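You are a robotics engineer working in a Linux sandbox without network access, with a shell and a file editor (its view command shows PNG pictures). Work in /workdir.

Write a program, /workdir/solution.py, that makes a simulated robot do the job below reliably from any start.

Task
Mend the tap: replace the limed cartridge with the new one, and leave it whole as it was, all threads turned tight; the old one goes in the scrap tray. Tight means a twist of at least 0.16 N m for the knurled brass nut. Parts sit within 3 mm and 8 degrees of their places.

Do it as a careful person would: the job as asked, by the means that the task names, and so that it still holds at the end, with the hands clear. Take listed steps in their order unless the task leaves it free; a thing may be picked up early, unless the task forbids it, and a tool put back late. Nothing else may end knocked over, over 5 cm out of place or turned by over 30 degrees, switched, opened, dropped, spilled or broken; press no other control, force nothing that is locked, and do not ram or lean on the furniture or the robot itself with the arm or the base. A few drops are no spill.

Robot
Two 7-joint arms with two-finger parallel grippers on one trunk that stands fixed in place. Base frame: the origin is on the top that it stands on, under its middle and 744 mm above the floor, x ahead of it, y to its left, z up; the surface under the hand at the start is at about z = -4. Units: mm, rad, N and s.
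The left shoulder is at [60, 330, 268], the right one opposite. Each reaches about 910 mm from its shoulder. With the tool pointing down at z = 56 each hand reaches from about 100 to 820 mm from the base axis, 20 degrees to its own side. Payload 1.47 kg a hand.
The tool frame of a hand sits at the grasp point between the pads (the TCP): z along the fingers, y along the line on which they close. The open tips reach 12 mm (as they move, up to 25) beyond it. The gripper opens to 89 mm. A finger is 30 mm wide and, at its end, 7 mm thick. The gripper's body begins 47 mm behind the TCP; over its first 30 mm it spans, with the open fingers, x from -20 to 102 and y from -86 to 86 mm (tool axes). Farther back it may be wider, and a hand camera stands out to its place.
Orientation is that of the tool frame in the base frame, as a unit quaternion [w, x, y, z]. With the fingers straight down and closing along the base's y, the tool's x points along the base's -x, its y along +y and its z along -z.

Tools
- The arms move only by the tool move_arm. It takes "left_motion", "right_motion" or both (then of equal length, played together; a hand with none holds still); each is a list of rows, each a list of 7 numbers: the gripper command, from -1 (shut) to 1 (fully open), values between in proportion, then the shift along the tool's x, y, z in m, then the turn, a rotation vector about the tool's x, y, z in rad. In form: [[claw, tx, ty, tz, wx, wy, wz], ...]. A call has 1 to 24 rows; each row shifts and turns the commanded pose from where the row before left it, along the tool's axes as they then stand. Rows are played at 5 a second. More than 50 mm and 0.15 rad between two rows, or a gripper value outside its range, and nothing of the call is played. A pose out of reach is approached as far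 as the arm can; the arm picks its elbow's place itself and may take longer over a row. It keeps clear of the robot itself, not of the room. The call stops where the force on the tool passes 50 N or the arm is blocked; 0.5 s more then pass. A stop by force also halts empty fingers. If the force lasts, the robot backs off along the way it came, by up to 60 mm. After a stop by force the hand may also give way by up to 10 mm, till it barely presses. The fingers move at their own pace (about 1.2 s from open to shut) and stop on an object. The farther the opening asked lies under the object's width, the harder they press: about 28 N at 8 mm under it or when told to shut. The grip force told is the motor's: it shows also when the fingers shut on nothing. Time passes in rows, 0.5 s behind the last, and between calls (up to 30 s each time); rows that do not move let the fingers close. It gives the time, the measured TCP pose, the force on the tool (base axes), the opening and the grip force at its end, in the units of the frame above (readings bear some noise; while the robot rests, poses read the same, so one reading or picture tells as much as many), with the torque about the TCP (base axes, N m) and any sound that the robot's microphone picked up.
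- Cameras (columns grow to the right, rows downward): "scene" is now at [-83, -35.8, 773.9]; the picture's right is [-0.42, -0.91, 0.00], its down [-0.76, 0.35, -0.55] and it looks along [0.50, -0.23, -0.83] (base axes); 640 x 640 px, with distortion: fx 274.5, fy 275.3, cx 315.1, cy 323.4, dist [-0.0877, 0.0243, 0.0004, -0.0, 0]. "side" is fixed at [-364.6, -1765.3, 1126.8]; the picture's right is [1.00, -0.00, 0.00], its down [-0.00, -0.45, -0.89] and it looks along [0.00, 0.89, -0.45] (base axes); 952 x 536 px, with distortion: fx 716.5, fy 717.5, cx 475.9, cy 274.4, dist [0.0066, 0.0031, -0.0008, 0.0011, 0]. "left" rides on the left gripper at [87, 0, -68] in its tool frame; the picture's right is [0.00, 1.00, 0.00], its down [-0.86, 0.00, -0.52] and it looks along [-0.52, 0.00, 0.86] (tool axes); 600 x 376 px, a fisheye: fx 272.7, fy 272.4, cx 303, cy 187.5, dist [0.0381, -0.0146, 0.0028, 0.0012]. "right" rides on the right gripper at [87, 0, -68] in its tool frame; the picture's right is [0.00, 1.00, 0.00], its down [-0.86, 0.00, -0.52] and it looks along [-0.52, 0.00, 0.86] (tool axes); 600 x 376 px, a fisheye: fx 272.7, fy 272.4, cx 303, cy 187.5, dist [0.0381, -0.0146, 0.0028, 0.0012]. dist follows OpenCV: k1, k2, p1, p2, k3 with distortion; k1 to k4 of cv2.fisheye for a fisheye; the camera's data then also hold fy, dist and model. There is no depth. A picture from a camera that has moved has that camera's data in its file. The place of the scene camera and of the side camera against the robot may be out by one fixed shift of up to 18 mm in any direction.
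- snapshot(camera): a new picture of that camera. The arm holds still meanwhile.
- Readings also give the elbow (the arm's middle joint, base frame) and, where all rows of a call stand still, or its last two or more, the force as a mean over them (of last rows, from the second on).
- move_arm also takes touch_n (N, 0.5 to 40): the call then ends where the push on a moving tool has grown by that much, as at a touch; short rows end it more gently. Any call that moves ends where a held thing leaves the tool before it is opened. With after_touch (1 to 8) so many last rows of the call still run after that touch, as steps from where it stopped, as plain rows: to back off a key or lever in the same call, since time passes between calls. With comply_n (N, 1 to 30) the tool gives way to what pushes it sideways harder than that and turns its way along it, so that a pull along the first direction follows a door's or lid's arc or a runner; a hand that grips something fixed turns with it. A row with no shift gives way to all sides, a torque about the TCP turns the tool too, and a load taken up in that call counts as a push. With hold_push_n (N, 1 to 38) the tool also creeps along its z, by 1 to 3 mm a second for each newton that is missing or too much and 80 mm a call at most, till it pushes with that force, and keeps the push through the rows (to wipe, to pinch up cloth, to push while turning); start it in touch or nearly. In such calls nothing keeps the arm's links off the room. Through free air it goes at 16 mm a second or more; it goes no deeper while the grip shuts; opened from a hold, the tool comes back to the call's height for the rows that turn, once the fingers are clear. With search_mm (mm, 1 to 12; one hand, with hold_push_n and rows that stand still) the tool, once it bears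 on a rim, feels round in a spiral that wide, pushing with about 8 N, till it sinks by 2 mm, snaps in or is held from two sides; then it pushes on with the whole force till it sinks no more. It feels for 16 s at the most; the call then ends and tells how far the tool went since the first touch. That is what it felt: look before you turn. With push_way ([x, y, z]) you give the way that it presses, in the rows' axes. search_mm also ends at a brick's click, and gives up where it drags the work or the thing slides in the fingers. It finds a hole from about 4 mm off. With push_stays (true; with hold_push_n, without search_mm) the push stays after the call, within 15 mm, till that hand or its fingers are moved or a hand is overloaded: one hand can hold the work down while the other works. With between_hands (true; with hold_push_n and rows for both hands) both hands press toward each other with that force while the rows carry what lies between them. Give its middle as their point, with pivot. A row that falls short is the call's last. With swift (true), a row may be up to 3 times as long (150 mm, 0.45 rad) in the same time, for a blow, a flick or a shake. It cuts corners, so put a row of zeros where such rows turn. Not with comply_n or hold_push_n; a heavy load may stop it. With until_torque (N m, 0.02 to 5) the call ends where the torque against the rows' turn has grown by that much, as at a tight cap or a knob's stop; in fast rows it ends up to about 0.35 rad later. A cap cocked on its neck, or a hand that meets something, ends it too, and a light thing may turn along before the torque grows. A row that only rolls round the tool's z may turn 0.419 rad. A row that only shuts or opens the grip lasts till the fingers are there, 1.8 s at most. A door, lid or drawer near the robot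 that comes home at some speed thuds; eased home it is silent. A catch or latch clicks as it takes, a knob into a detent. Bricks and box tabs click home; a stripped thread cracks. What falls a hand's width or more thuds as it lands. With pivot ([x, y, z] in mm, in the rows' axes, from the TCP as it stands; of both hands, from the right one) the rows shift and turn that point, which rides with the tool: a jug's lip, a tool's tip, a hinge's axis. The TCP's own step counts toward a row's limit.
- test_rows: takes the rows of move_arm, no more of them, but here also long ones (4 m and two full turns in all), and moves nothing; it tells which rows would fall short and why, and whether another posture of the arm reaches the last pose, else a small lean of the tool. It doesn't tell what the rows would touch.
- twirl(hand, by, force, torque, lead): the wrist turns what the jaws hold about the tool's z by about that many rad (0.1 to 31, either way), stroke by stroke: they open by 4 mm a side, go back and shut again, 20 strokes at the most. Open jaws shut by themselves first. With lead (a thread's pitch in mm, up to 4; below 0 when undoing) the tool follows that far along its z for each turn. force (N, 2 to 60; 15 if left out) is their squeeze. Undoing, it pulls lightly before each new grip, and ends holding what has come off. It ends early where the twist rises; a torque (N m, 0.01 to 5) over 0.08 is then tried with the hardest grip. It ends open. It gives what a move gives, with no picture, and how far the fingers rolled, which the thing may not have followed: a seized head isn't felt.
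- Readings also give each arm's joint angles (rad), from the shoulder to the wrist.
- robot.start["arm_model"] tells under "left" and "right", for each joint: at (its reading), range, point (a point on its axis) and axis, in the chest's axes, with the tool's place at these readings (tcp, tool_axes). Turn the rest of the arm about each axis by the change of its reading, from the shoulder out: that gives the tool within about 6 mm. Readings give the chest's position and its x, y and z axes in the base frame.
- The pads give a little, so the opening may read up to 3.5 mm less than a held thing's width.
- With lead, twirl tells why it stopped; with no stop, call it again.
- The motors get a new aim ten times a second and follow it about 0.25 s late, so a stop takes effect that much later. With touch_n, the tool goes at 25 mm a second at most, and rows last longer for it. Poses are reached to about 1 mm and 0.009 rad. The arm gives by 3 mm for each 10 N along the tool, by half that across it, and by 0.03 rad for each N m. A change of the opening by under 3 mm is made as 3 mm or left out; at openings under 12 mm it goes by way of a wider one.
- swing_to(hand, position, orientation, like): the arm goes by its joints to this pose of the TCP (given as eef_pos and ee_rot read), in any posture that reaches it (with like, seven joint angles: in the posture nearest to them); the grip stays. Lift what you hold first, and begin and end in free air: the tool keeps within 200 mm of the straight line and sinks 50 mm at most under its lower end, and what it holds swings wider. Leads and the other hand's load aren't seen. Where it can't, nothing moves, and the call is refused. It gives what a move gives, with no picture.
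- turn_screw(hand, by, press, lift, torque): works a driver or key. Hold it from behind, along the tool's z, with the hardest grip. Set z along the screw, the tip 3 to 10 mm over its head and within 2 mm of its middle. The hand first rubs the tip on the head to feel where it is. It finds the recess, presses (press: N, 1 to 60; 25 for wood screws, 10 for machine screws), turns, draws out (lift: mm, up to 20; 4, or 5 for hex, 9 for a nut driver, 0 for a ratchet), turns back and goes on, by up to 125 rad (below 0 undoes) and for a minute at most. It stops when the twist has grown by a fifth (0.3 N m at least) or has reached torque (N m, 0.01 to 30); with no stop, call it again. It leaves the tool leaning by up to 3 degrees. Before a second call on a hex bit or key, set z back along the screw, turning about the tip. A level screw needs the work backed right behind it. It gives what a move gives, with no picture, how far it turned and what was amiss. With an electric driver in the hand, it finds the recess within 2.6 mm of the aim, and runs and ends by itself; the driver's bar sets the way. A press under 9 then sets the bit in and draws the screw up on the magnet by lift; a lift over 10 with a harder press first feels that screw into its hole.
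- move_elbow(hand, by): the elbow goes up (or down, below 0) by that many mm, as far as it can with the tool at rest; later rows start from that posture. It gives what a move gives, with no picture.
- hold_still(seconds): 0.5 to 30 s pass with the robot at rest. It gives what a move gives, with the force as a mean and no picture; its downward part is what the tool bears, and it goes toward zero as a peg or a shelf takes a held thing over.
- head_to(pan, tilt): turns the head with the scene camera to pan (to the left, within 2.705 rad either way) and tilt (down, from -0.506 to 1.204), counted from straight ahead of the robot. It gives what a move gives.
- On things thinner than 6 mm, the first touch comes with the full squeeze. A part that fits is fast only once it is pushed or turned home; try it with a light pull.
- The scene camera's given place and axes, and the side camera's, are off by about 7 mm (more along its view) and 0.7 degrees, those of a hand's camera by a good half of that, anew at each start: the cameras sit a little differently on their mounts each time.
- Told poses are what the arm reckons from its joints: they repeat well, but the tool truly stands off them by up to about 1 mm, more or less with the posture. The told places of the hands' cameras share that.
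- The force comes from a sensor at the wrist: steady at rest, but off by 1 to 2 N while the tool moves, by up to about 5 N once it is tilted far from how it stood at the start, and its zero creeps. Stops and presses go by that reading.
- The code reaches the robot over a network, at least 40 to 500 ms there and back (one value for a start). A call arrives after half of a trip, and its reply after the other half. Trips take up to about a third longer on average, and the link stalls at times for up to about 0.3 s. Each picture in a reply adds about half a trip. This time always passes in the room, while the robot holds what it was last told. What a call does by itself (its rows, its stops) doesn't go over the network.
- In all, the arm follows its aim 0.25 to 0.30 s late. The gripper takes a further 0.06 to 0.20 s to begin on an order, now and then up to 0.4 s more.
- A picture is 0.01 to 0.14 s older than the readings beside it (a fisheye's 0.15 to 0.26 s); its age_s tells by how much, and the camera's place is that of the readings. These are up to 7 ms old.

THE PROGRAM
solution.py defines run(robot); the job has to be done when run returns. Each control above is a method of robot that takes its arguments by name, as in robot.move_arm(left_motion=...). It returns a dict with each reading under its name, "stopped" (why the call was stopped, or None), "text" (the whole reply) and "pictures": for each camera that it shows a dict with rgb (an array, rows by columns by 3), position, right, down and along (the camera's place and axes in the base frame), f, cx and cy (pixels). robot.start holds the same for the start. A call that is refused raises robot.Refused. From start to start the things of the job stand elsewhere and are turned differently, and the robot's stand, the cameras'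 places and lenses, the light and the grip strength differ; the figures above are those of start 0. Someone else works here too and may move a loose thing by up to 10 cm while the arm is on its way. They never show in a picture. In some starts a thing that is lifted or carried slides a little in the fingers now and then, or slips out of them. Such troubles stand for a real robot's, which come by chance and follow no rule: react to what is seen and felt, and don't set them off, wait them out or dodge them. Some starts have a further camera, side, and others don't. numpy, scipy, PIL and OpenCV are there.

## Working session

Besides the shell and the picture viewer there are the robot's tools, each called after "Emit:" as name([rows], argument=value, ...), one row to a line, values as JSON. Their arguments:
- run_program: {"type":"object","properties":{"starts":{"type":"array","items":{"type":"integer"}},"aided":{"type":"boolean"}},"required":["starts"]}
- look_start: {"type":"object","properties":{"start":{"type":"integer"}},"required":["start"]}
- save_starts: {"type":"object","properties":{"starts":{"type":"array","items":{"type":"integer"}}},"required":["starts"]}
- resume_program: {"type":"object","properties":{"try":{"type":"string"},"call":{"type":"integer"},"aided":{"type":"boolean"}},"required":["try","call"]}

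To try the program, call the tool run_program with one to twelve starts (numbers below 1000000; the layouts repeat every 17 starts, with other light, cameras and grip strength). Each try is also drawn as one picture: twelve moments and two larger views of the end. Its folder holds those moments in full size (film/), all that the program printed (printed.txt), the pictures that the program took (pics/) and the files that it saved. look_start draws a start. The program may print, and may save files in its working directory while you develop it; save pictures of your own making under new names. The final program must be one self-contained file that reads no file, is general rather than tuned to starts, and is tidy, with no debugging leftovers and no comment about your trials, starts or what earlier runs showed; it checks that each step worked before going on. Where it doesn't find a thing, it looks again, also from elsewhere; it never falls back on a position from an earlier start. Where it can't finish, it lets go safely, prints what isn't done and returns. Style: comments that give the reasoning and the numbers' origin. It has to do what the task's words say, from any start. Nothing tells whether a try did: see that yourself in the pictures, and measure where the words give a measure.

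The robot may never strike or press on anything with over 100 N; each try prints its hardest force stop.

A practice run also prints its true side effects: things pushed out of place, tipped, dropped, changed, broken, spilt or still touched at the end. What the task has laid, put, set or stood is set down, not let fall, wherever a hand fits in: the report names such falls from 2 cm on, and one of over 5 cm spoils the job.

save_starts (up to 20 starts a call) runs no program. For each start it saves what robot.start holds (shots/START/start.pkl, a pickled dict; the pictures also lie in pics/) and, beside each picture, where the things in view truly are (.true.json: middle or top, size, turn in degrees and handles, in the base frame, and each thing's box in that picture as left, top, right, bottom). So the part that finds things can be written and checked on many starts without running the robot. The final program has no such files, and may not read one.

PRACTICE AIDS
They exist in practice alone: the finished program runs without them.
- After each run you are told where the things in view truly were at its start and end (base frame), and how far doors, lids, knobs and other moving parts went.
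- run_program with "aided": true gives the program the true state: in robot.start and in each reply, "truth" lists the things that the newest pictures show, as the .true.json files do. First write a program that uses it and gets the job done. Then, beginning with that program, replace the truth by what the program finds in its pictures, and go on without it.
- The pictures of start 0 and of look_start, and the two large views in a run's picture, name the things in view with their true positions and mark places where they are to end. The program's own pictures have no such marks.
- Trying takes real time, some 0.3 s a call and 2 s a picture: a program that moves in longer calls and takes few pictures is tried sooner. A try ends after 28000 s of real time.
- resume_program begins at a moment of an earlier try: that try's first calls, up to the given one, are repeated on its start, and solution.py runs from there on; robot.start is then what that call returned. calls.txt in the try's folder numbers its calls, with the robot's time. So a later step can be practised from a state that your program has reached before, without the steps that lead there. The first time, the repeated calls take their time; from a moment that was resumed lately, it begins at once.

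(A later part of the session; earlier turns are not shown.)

View /tmp/a.png

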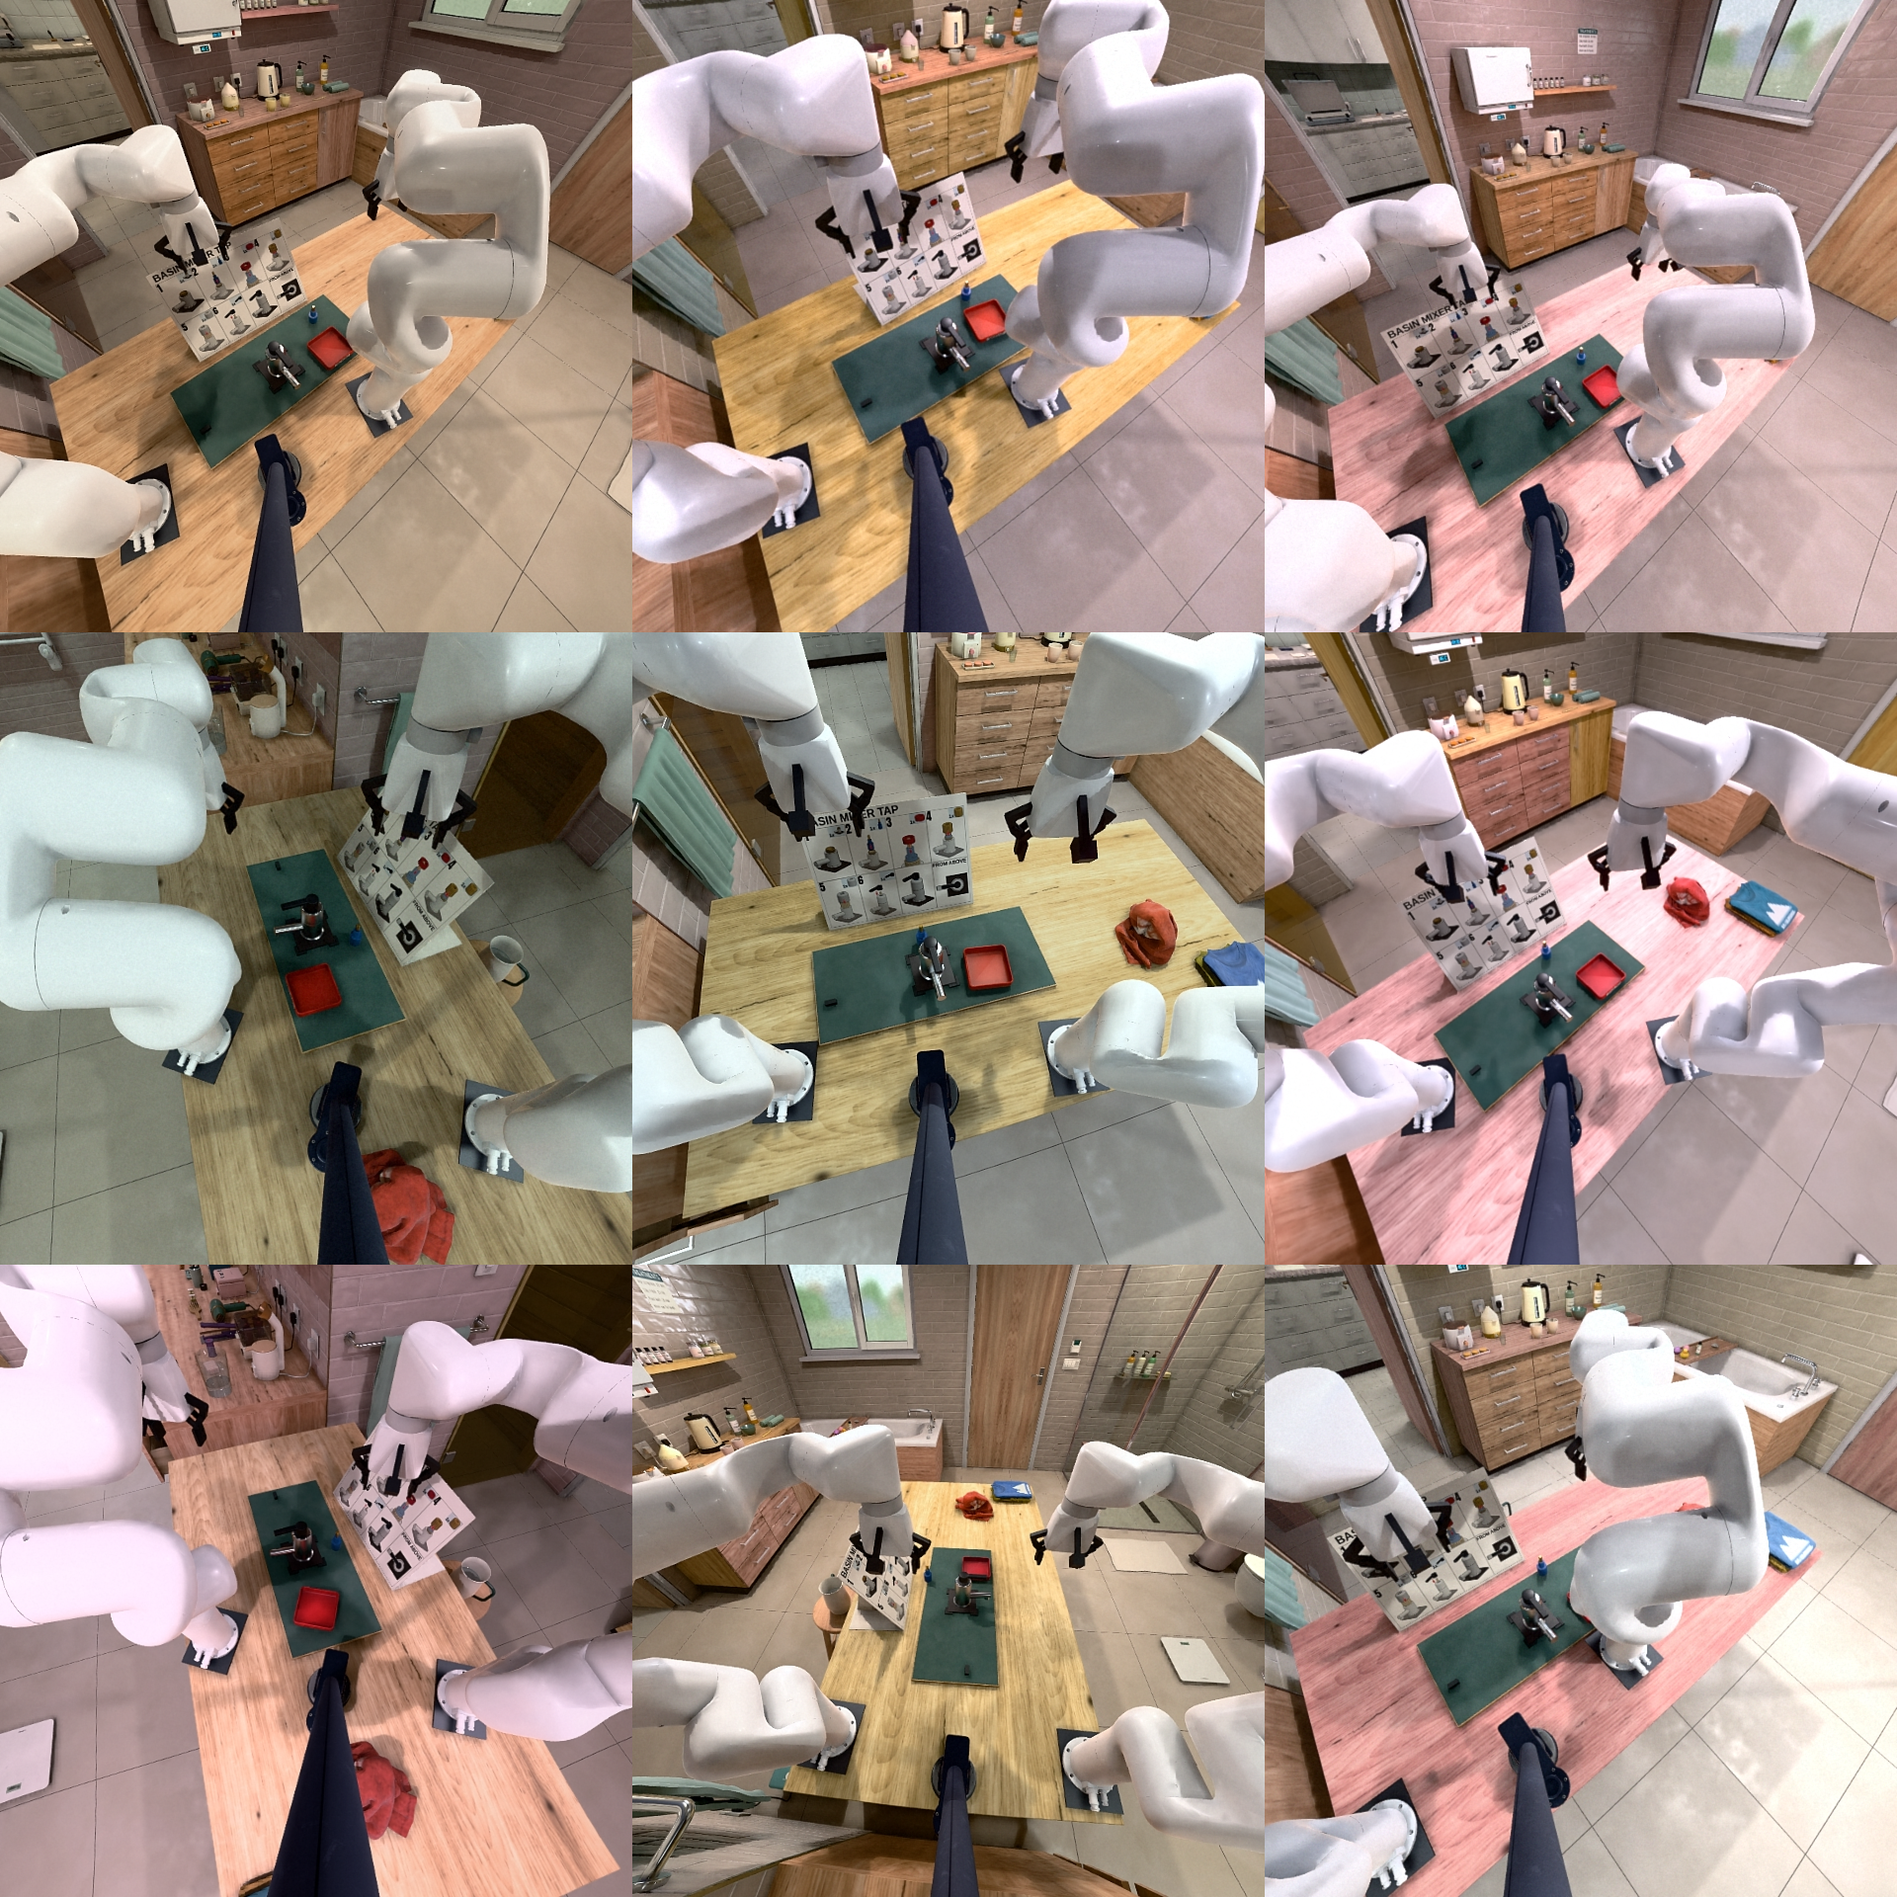

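```bash
cd /workdir; mkdir -p dev; cat > dev/base.py <<'E'
import numpy as np, cv2, pickle
from scipy.spatial.transform import Rotation as Rot

def quat_to_R(q): return Rot.from_quat([q[1],q[2],q[3],q[0]]).as_matrix()
def R_to_quat(R):
    x,y,z,w=Rot.from_matrix(R).as_quat(); return [w,x,y,z]
def Rz(a): return Rot.from_rotvec([0,0,a]).as_matrix()
def down(yaw,pitch=0.0):
    # yaw: heading in which the camera looks; pitch>0 swings the fingers forward
    return Rz(yaw)@Rot.from_rotvec([0,-pitch,0]).as_matrix()@np.diag([-1.,1,-1])
class H:
    def __init__(s,robot,side):
        s.r=robot; s.side=side; s.last=robot.start; s.claw=1.0; s.n=0
    def g(s,k): return s.last[s.side+'_'+k]
    @property
    def p(s): return np.array(s.g('eef_pos'),float)
    @property
    def R(s): return quat_to_R(s.g('ee_rot'))
    @property
    def F(s): return np.array(s.g('wrist_force'),float)
    @property
    def yaw(s): x=-s.R[:,0]; return np.arctan2(x[1],x[0])
    def say(s,t=''):
        print(t,'t',s.last['time'],'p',s.g('eef_pos'),'yaw %.1f'%np.degrees(s.yaw),'F',s.g('wrist_force'),'M',s.g('moment'),'w',s.g('grip_width'),'gf',s.g('grip_force'),'j',s.g('joint angles'),'STOP',s.last['stopped'],[l for l in s.last['text'].split('\n') if not l.startswith(('left','right','chest','head','time'))])
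    def rows(s,rows,**k):
        s.last=s.r.move_arm(**{s.side+'_motion':[[float(v) for v in r] for r in rows]},**k); return s.last
    def go(s,p,R=None,claw=None,step=40,**k):
        if claw is not None: s.claw=claw
        p=np.array(p,float); R0=s.R; p0=s.p
        if R is None: R=R0
        rv=Rot.from_matrix(R0.T@R).as_rotvec()
        n=int(max(1,np.ceil(np.linalg.norm(p-p0)/step),np.ceil(np.linalg.norm(rv)/0.14)))
        rows=[];Rc=R0
        for i in range(n):
            rows.append([s.claw,*(Rc.T@(p-p0)/n/1000),*(rv/n)]); Rc=Rc@Rot.from_rotvec(rv/n).as_matrix()
        for i in range(0,n,24):
            s.rows(rows[i:i+24],**k)
            if s.last['stopped']: break
        return s.last
    def grip(s,w):
        s.claw=float(np.clip(w/89*2-1,-1,1)); return s.rows([[s.claw,0,0,0,0,0,0]])
    def snap(s,name,cam=None):
        o=s.r.snapshot(camera=cam or s.side); pic=o['pictures'][cam or s.side]
        pickle.dump({'pic':pic,'truth':o.get('truth'),'p':s.p,'R':s.R,'w':s.g('grip_width')},open(name+'.pkl','wb'))
        cv2.imwrite(name+'.png',pic['rgb'][:,:,::-1]); return o
    def look(s,target,yaw,pitch,dist):
        R=down(yaw,pitch); cam=np.array(target,float)-dist*(R@np.array([-0.5192,0,0.8547]))
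        return cam-R@np.array([87,0,-68.]),R
def T(o,name):
    for t in o['truth']:
        if t['name']==name and 'centre' in t: return t
E
cat > dev/e1.py <<'E'
def run(robot):
    print(robot.start['truth'])
    L=H(robot,'left'); R=H(robot,'right')
    lf=np.array([528,-71,129.]); a=np.radians(12)
    u=np.array([-np.sin(a),np.cos(a),0]); f=np.array([np.cos(a),np.sin(a),0])
    L.go([380,0,330],down(a,0.3)); L.say(); print(list(L.last), list(L.last['pictures']))
    i=0
    for v in (40,-70):
      for k in (130,0,-130):
        t=lf+u*k+v*(f*0.5+np.array([0,0,0.866]))
        p,Rr=L.look(t,a,0.4,185)
        L.go(p,Rr); L.say(); L.snap('leaf%d'%i); i+=1
    L.go([330,0,330]); L.go([330,250,330],down(0)); 
    R.last=L.last
    tap=np.array([266,-102,110.])
    for j,(y,pt) in enumerate([(90,0),(90,0.6),(104,0.9),(50,0.5),(150,0.2)]):
        p,Rr=R.look(tap,np.radians(y),pt,200)
        if j==0: R.go([300,-250,330],down(np.radians(60)))
        R.go(p,Rr); R.say(); R.snap('tap%d'%j)
    c=np.array([382,-273,47.])
    R.go([300,-250,300],down(np.radians(90)))
    for j,(y,pt) in enumerate([(90,0.3),(130,0.3),(50,0.3),(0,0.2)]):
        p,Rr=R.look(c,np.radians(y),pt,190)
        R.go(p,Rr); R.say(); R.snap('car%d'%j)
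E
cat dev/base.py dev/e1.py > solution.py
```

```text
(no output)
```

Emit:
run_program(starts=[0], aided=true)

```text
start 0: the program ran to its end; ended at 43 s after 35 calls; force stops 0; side effects: none; picture: runs/002_start0/film.png
truly, at the start (base frame, mm): new cartridge middle [382.0, -273.0, 47.0], turned 80.0 degrees; chrome tap cover middle [266.0, -102.0, 100.0], turned -76.0 degrees; black tap lever middle [237.0, -110.0, 140.0], turned -76.0 degrees; scrap tray top [258.0, -275.0, 12.0], turned -76.0 degrees; tap leaflet middle [528.0, -71.0, 129.0], turned -78.0 degrees; basin tap body middle [241.0, -108.0, 50.0], turned -76.0 degrees; tap work board middle [275.0, -100.0, 9.0], turned -76.0 degrees; red t-shirt middle [378.0, -714.0, 28.0], its own corners (two of the hem, then the upper outer ends) [[302.0, -738.0, -3.0], [370.0, -712.0, -3.0], [449.0, -797.0, -3.0], [305.0, -653.0, -3.0]], the middle of its top edge [464.0, -715.0, 1.0], 21% lying open; scrap tray middle [258.0, -275.0, 21.0], turned -76.0 degrees
truly, at the end (base frame, mm): new cartridge middle [382.0, -273.0, 47.0], turned 80.0 degrees; chrome tap cover middle [266.0, -102.0, 100.0], turned -76.0 degrees; black tap lever middle [237.0, -110.0, 140.0], turned -76.0 degrees; scrap tray top [258.0, -275.0, 12.0], turned -76.0 degrees; scrap tray middle [258.0, -275.0, 21.0], turned -76.0 degrees; basin tap body middle [241.0, -108.0, 50.0], turned -76.0 degrees; tap work board middle [275.0, -100.0, 9.0], turned -76.0 degrees; tap leaflet middle [528.0, -71.0, 129.0], turned -78.0 degrees
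s', 'head pan, tilt', 'truth', 'pictures'] []
 t 2.8 p [477.9, 51.1, 242.9] yaw 11.9 F [0.1, 0.2, -0.1] M [-0.03, 0.01, 0.0] w 88.7 gf 0.0 j [0.466, -0.068, 0.225, 2.166, -0.405, 0.827, -1.997] STOP None []
 t 4.4 p [505.4, -76.2, 243.0] yaw 11.9 F [-0.1, 0.3, -0.1] M [-0.06, -0.01, -0.02] w 88.7 gf 0.1 j [0.586, 0.307, 0.304, 1.698, -0.527, 1.016, -1.812] STOP None []
 t 5.9 p [531.7, -202.7, 243.8] yaw 11.9 F [-0.2, 0.0, 0.2] M [-0.02, -0.03, 0.0] w 88.7 gf 0.1 j [0.815, 0.801, 0.288, 0.93, -0.599, 1.323, -1.81] STOP None []
 t 8.2 p [424.4, 39.4, 147.0] yaw 11.9 F [-0.2, 0.3, 0.2] M [-0.04, -0.02, -0.01] w 88.7 gf 0.0 j [0.487, -0.017, 0.283, 2.389, -0.586, 0.616, -1.707] STOP None []
 t 10.0 p [451.9, -87.3, 147.0] yaw 12.0 F [-0.1, 0.1, -0.6] M [-0.01, -0.05, 0.0] w 88.7 gf 0.2 j [0.614, 0.347, 0.342, 1.913, -0.663, 0.841, -1.566] STOP None []
 t 11.6 p [478.5, -214.2, 147.6] yaw 12.0 F [0.0, 0.1, -0.6] M [0.0, -0.01, 0.01] w 88.7 gf 0.1 j [0.81, 0.764, 0.332, 1.262, -0.688, 1.115, -1.587] STOP None []
 t 20.1 p [265.7, -118.7, 213.6] yaw 89.8 F [0.1, -0.2, 0.5] M [0.03, 0.02, 0.0] w 88.7 gf 0.0 j [-0.237, -0.951, 0.831, 2.574, 0.66, 1.377, 1.752] STOP None []
 t 21.9 p [266.2, -173.3, 185.7] yaw 89.9 F [0.2, 0.8, 1.1] M [-0.18, 0.0, 0.0] w 88.7 gf 0.1 j [-0.178, -0.981, 0.314, 2.96, 0.918, 1.297, 1.232] STOP None []
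 t 23.2 p [289.1, -191.3, 161.0] yaw 104.1 F [0.5, 0.7, 1.1] M [-0.15, -0.01, 0.08] w 88.7 gf 0.0 j [-0.223, -0.41, 0.099, 2.8, 0.883, 1.333, 0.696] STOP None []
 t 26.9 p [247.3, -163.8, 181.7] yaw 66.9 F [-0.1, 1.0, 0.5] M [-0.16, -0.02, -0.04] w 88.7 gf 0.1 j [1.077, -1.922, -1.122, 3.161, -1.018, 1.286, 3.058] STOP None []
 t 29.9 p [298.5, -120.6, 207.0] yaw 150.0 F [-0.3, -0.1, 0.3] M [0.02, -0.06, -0.01] w 88.7 gf 0.1 j [2.075, -1.288, -1.075, 2.436, -0.827, 1.58, 1.997] STOP None []
 t 34.6 p [382.7, -312.7, 133.0] yaw 89.8 F [-0.7, 0.3, 0.3] M [-0.06, -0.11, -0.03] w 88.7 gf 0.0 j [1.34, -1.569, -1.285, 2.583, -1.119, 1.501, 2.382] STOP None []
 t 37.5 p [406.6, -302.2, 133.9] yaw 130.0 F [-0.1, 0.0, 0.5] M [0.0, -0.03, -0.01] w 88.7 gf 0.2 j [1.635, -1.55, -1.297, 2.339, -1.066, 1.7, 1.773] STOP None []
 t 40.2 p [355.8, -302.5, 133.9] yaw 49.7 F [-0.2, 0.8, 0.2] M [-0.13, -0.02, -0.03] w 88.7 gf 0.0 j [1.077, -1.412, -1.199, 2.841, -1.148, 1.232, 3.068] STOP None []
 t 42.4 p [352.9, -273.8, 137.7] yaw 0.2 F [-0.5, 0.1, -0.3] M [-0.04, -0.07, 0.0] w 88.7 gf 0.0 j [-0.187, -0.691, 0.469, 2.923, 0.407, 0.688, 3.058] STOP None []
```

```bash
cd /workdir; ls -R runs/002_start0 | head -80; head -c 3000 runs/002_start0/printed.txt; cat > dev/mont.py <<'E'
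import sys,cv2,numpy as np
# usage: mont.py out cols scale [crop=x0,y0,x1,y1] files...
out,cols,sc=sys.argv[1],int(sys.argv[2]),float(sys.argv[3]); fs=sys.argv[4:]; crop=None; rot=True; gam=1
while '=' in fs[0]:
    k,v=fs[0].split('='); fs=fs[1:]
    if k=='crop': crop=list(map(int,v.split(',')))
    if k=='rot': rot=int(v)
    if k=='gam': gam=float(v)
ims=[]
for f in fs:
    i=cv2.imread(f)
    if crop: i=i[crop[1]:crop[3],crop[0]:crop[2]]
    if rot: i=i[::-1,::-1]
    if gam!=1: i=(255*(i/255.)**gam).astype(np.uint8)
    i=cv2.resize(i,None,fx=sc,fy=sc,interpolation=cv2.INTER_CUBIC if sc>1 else cv2.INTER_AREA)
    if ims and i.shape!=ims[0].shape: i=cv2.resize(i,ims[0].shape[1::-1])
    cv2.putText(i,'/'.join(f.replace('runs/','').replace('pics/','').split('/')[-2:])[:-4],(4,14),0,0.45,(0,255,255),1); ims.append(i)
while len(ims)%cols: ims.append(ims[0]*0)
cv2.imwrite(out,np.vstack([np.hstack(ims[r:r+cols]) for r in range(0,len(ims),cols)]))
E
python3 dev/mont.py /tmp/a.png 2 1.6 $(find runs/002_start0 -name 'leaf?.png'|sort); python3 dev/mont.py /tmp/b.png 3 2.2 crop=160,40,440,320 $(find runs/002_start0 -name 'tap?.png' -o -name 'car?.png'|sort)
```

```text
runs/002_start0:
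calls.txt
car0.pkl
car0.png
car1.pkl
car1.png
car2.pkl
car2.png
car3.pkl
car3.png
film
film.png
leaf0.pkl
leaf0.png
leaf1.pkl
leaf1.png
leaf2.pkl
leaf2.png
leaf3.pkl
leaf3.png
leaf4.pkl
leaf4.png
leaf5.pkl
leaf5.png
pics
printed.txt
solution.py
tap0.pkl
tap0.png
tap1.pkl
tap1.png
tap2.pkl
tap2.png
tap3.pkl
tap3.png
tap4.pkl
tap4.png

runs/002_start0/film:
00_0s.png
01_6s.png
02_6s.png
03_12s.png
04_19s.png
05_27s.png
06_27s.png
07_32s.png
08_37s.png
09_42s.png
10_42s.png
11_43s.png

runs/002_start0/pics:
000_left.json
000_left.png
000_right.json
000_right.png
000_scene.json
000_scene.png
000_side.json
000_side.png
003_left.json
003_left.png
005_left.json
005_left.png
008_left.json
008_left.png
010_left.json
010_left.png
012_left.json
012_left.png
015_left.json
015_left.png
021_right.json
021_right.png
023_right.json
023_right.png
025_right.json
025_right.png
028_right.json
[{'name': 'new cartridge', 'centre': [382.0, -273.0, 47.0], 'size': [30.0, 30.0, 78.0], 'yaw': 80.0, 'tilt': 0, 'foot_top_z': [8.0, 87.0]}, {'name': 'chrome tap cover', 'centre': [266.0, -102.0, 100.0], 'size': [56.0, 56.0, 44.0], 'yaw': -76.0, 'tilt': 0, 'foot_top_z': [78.0, 122.0]}, {'name': 'black tap lever', 'centre': [237.0, -110.0, 140.0], 'size': [32.0, 91.0, 25.0], 'yaw': -76.0, 'tilt': 0, 'foot_top_z': [128.0, 153.0]}, {'name': 'scrap tray', 'top': [258.0, -275.0, 12.0], 'size': [100.0, 100.0], 'yaw': -76.0}, {'name': 'tap leaflet', 'centre': [528.0, -71.0, 129.0], 'size': [420.0, 193.0, 265.0], 'yaw': -78.0, 'tilt': 0, 'foot_top_z': [-4.0, 261.0]}, {'name': 'basin tap body', 'centre': [241.0, -108.0, 50.0], 'size': [100.0, 150.0, 84.0], 'yaw': -76.0, 'tilt': 0, 'foot_top_z': [8.0, 92.0]}, {'name': 'tap work board', 'centre': [275.0, -100.0, 9.0], 'size': [600.0, 260.0, 26.0], 'yaw': -76.0, 'tilt':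 0, 'foot_top_z': [-4.0, 22.0]}, {'name': 'red t-shirt', 'centre': [378.0, -714.0, 28.0], 'corners': [[267.0, -690.0, 0.0], [452.0, -817.0, 4.0], [484.0, -733.0, -2.0], [285.0, -635.0, 0.0]], 'top_z': 107.0, 'own_corners': [[302.0, -738.0, -3.0], [370.0, -712.0, -3.0], [449.0, -797.0, -3.0], [305.0, -653.0, -3.0]], 'lies_open': 0.21, 'neck': [464.0, -715.0, 1.0]}, {'name': 'scrap tray', 'centre': [258.0, -275.0, 21.0], 'size': [110.0, 110.0, 25.0], 'yaw': -76.0, 'tilt': 0, 'foot_top_z': [8.0, 33.0]}]
 t 1.4 p [380.0, 0.1, 330.2] yaw 12.1 F [-0.1, 0.0, 0.0] M [0.0, -0.01, 0.01] w 88.7 gf 0.0 j [0.572, -0.195, 0.321, 2.002, -0.22, 1.192, -1.97] STOP None []
['stopped', 'text', 'time', 'left_eef_pos', 'left_ee_rot', 'left_wrist_force', 'left_moment', 'left_grip_width', 'left_grip_force', 'left_joint angles', 'left_elbow', 'right_eef_pos', 'right_ee_rot', 'right_wrist_force', 'right_moment', 'right_grip_width', 'right_grip_force', 'right_joint angles', 'right_elbow', "left joints allow a turn about the tool's z of", 'chest position', 'chest axes', 'head pan, tilt', 'truth', 'pictures'] []
 t 2.8 p [477.9, 51.1, 242.9] yaw 11.9 F [0.1, 0.2, -0.1] M [-0.03, 0.01, 0.0] w 88.7 gf 0.0 j [0.466, -0.068, 0.225, 2.166, -0.405, 0.827, -1.997] STOP None []
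 t 4.4 p [505.4, -76.2, 243.0] yaw 11.9 F [-0.1, 0.3, -0.1] M [-0.06, -0.01, -0.02] w 88.7 gf 0.1 j [0.586, 0.307, 0.304, 1.698, -0.527, 1.016, -1.812] STOP None []
 t 5.9 p [531.7, -202.7, 243.8] yaw 11.9 F [-0.2, 0.0, 0.2] M [-0.02, -0.03, 0.0] w 88.7 gf 0.1 j [0.815, 0.801, 0.288, 0.93, -0.599, 1.323, -1.81] STOP None []
 t 8.2 p [424.4, 39.4, 147.0] yaw 11.9 F [-0.2, 0.3, 0.2] M [-0.04, -0.02, -0.01] w 88.7 gf 0.0 j [0.487, -0.017, 0.283, 2.389, -0.586, 0.616, -1.707] STOP None []
 t 10.0 p [451.9, -87.3, 147.0] yaw 12.0 F [-0.1, 0.1, -0.6] M [-0.01, -0.05, 0.0] w 88.7 gf 0.2 j [0.614, 0.347, 0.342, 1.913, -0.663, 0.841, -1.566] STOP None []
 t 11.6 p [478.5, -214.2, 147.6] yaw 12.0 F [0.0, 0.1, -0.6] M [0.0, -0.01, 0.01] w 88.7 gf 0.1 j [0.81, 0.764, 0.332, 1.262, -0.688, 1.115, -1.587] STOP None []
 
```

View /tmp/a.png

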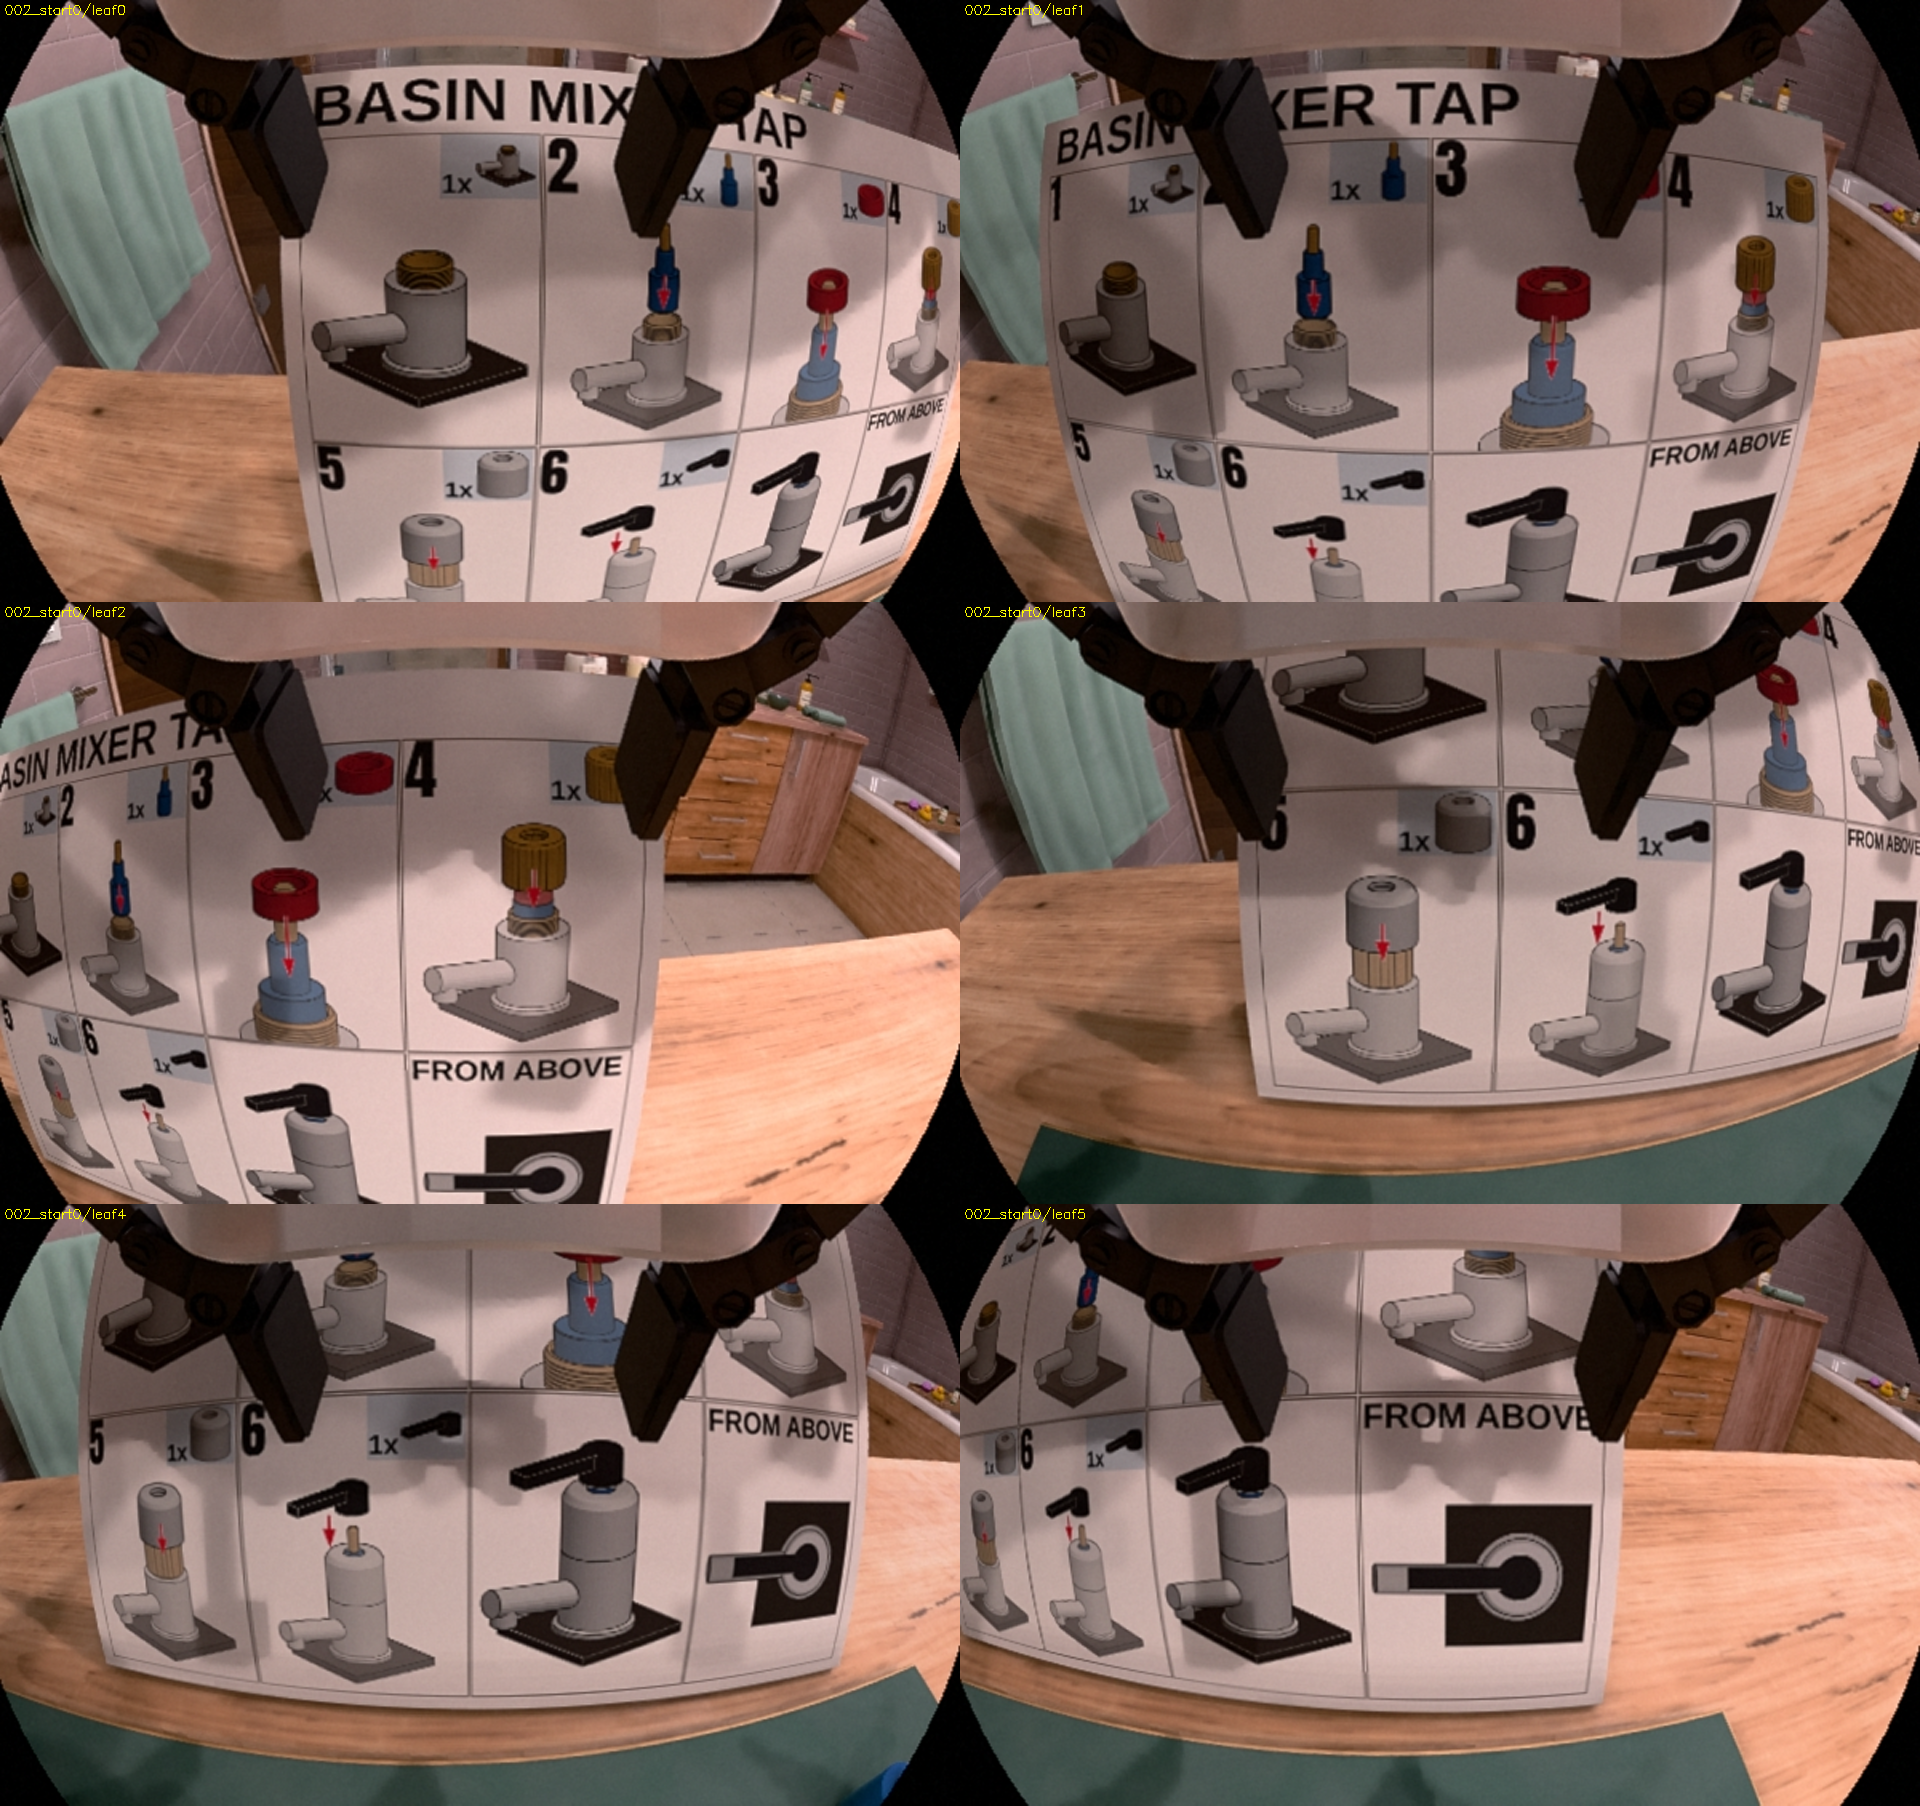

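View /tmp/b.png

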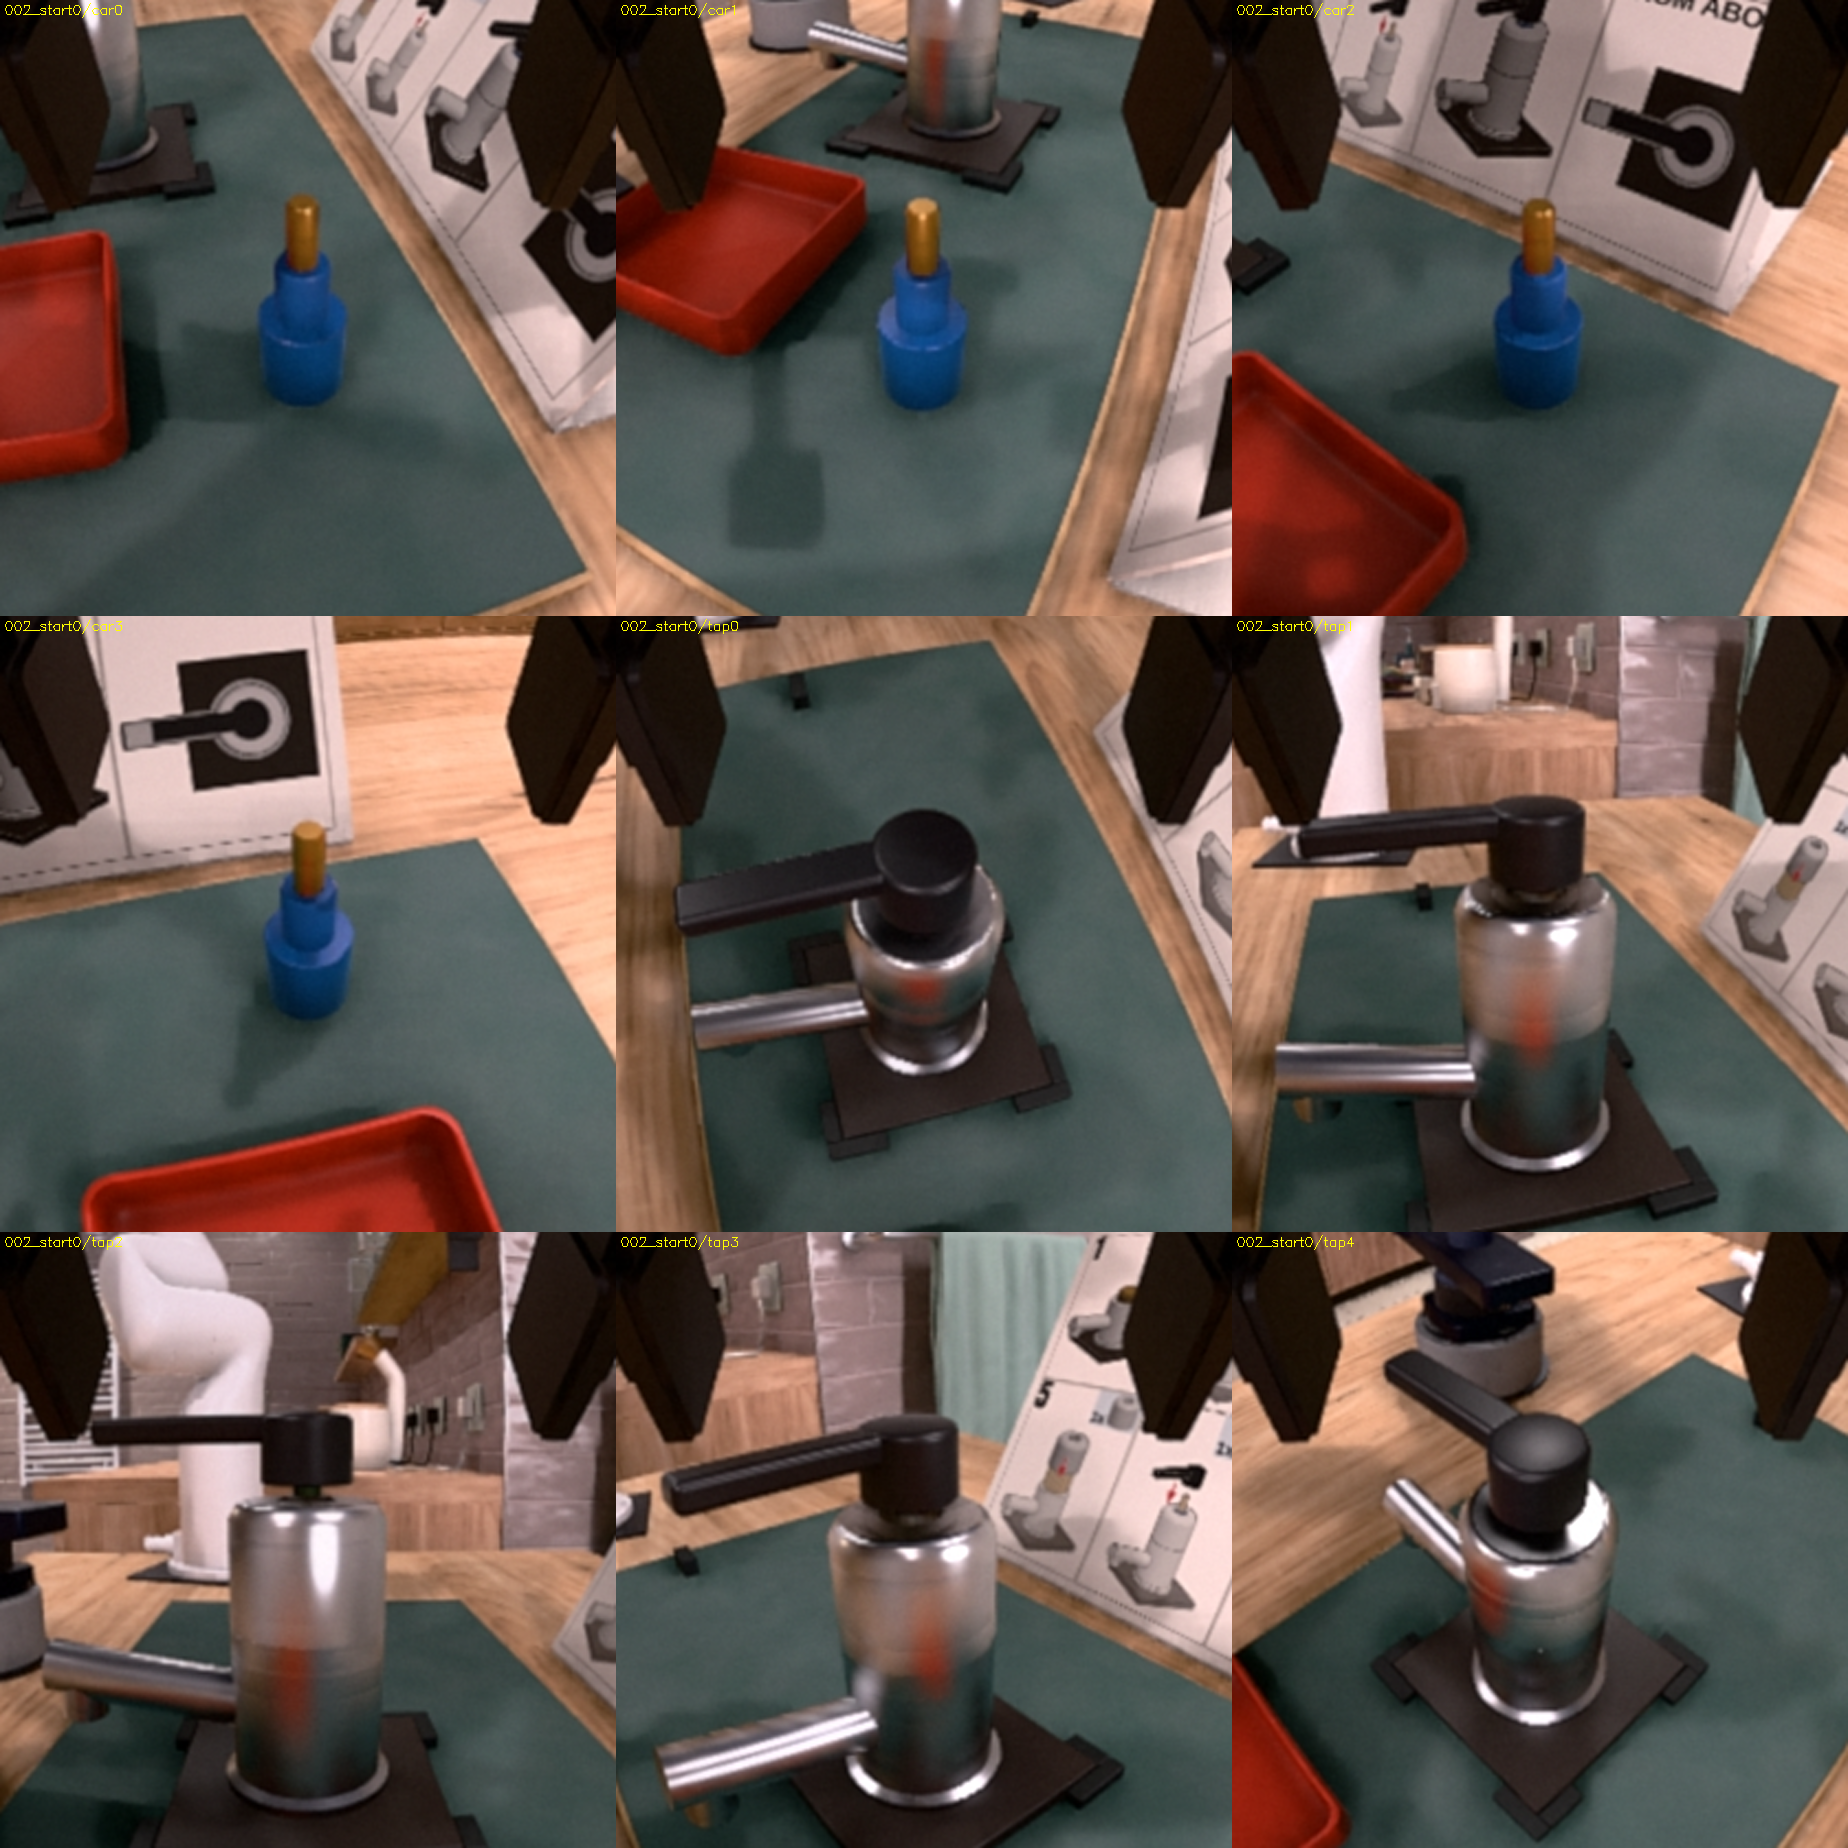

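```bash
cd /workdir; cat >> dev/base.py <<'E'
def tr(o):
    for t in o.get('truth',[]):
        if 'centre' in t and t['name'] not in ('red t-shirt','tap leaflet','tap work board','scrap tray'): print('     TRUE',{k:v for k,v in t.items()})
E
cat > dev/e2.py <<'E'
def run(robot):
    L=H(robot,'left'); a=np.radians(14); R=down(a)
    u=np.array([-np.sin(a),np.cos(a),0]); f=np.array([np.cos(a),np.sin(a),0]); z=np.array([0,0,1.])
    ax=np.array([265.6,-102.3,0])
    L.go(ax+u*150+z*260,R); L.snap('board'); print(L.last['text'])
    L.go(ax+z*200,R); L.say(); L.snap('s0')
    L.go(ax+z*143,R,claw=0.3); L.say(); L.snap('s1')
    L.grip(0); L.say('grip'); L.snap('s2')
    for i in range(6):
        L.rows([[L.claw,0,0,-0.002,0,0,0]]*2); L.say('pull')
    tr(L.snap('s3'))
    L.go(ax+z*200,R); L.say(); tr(L.snap('s4'))
E
cat dev/base.py dev/e2.py > solution.py
```

```text
(no output)
```

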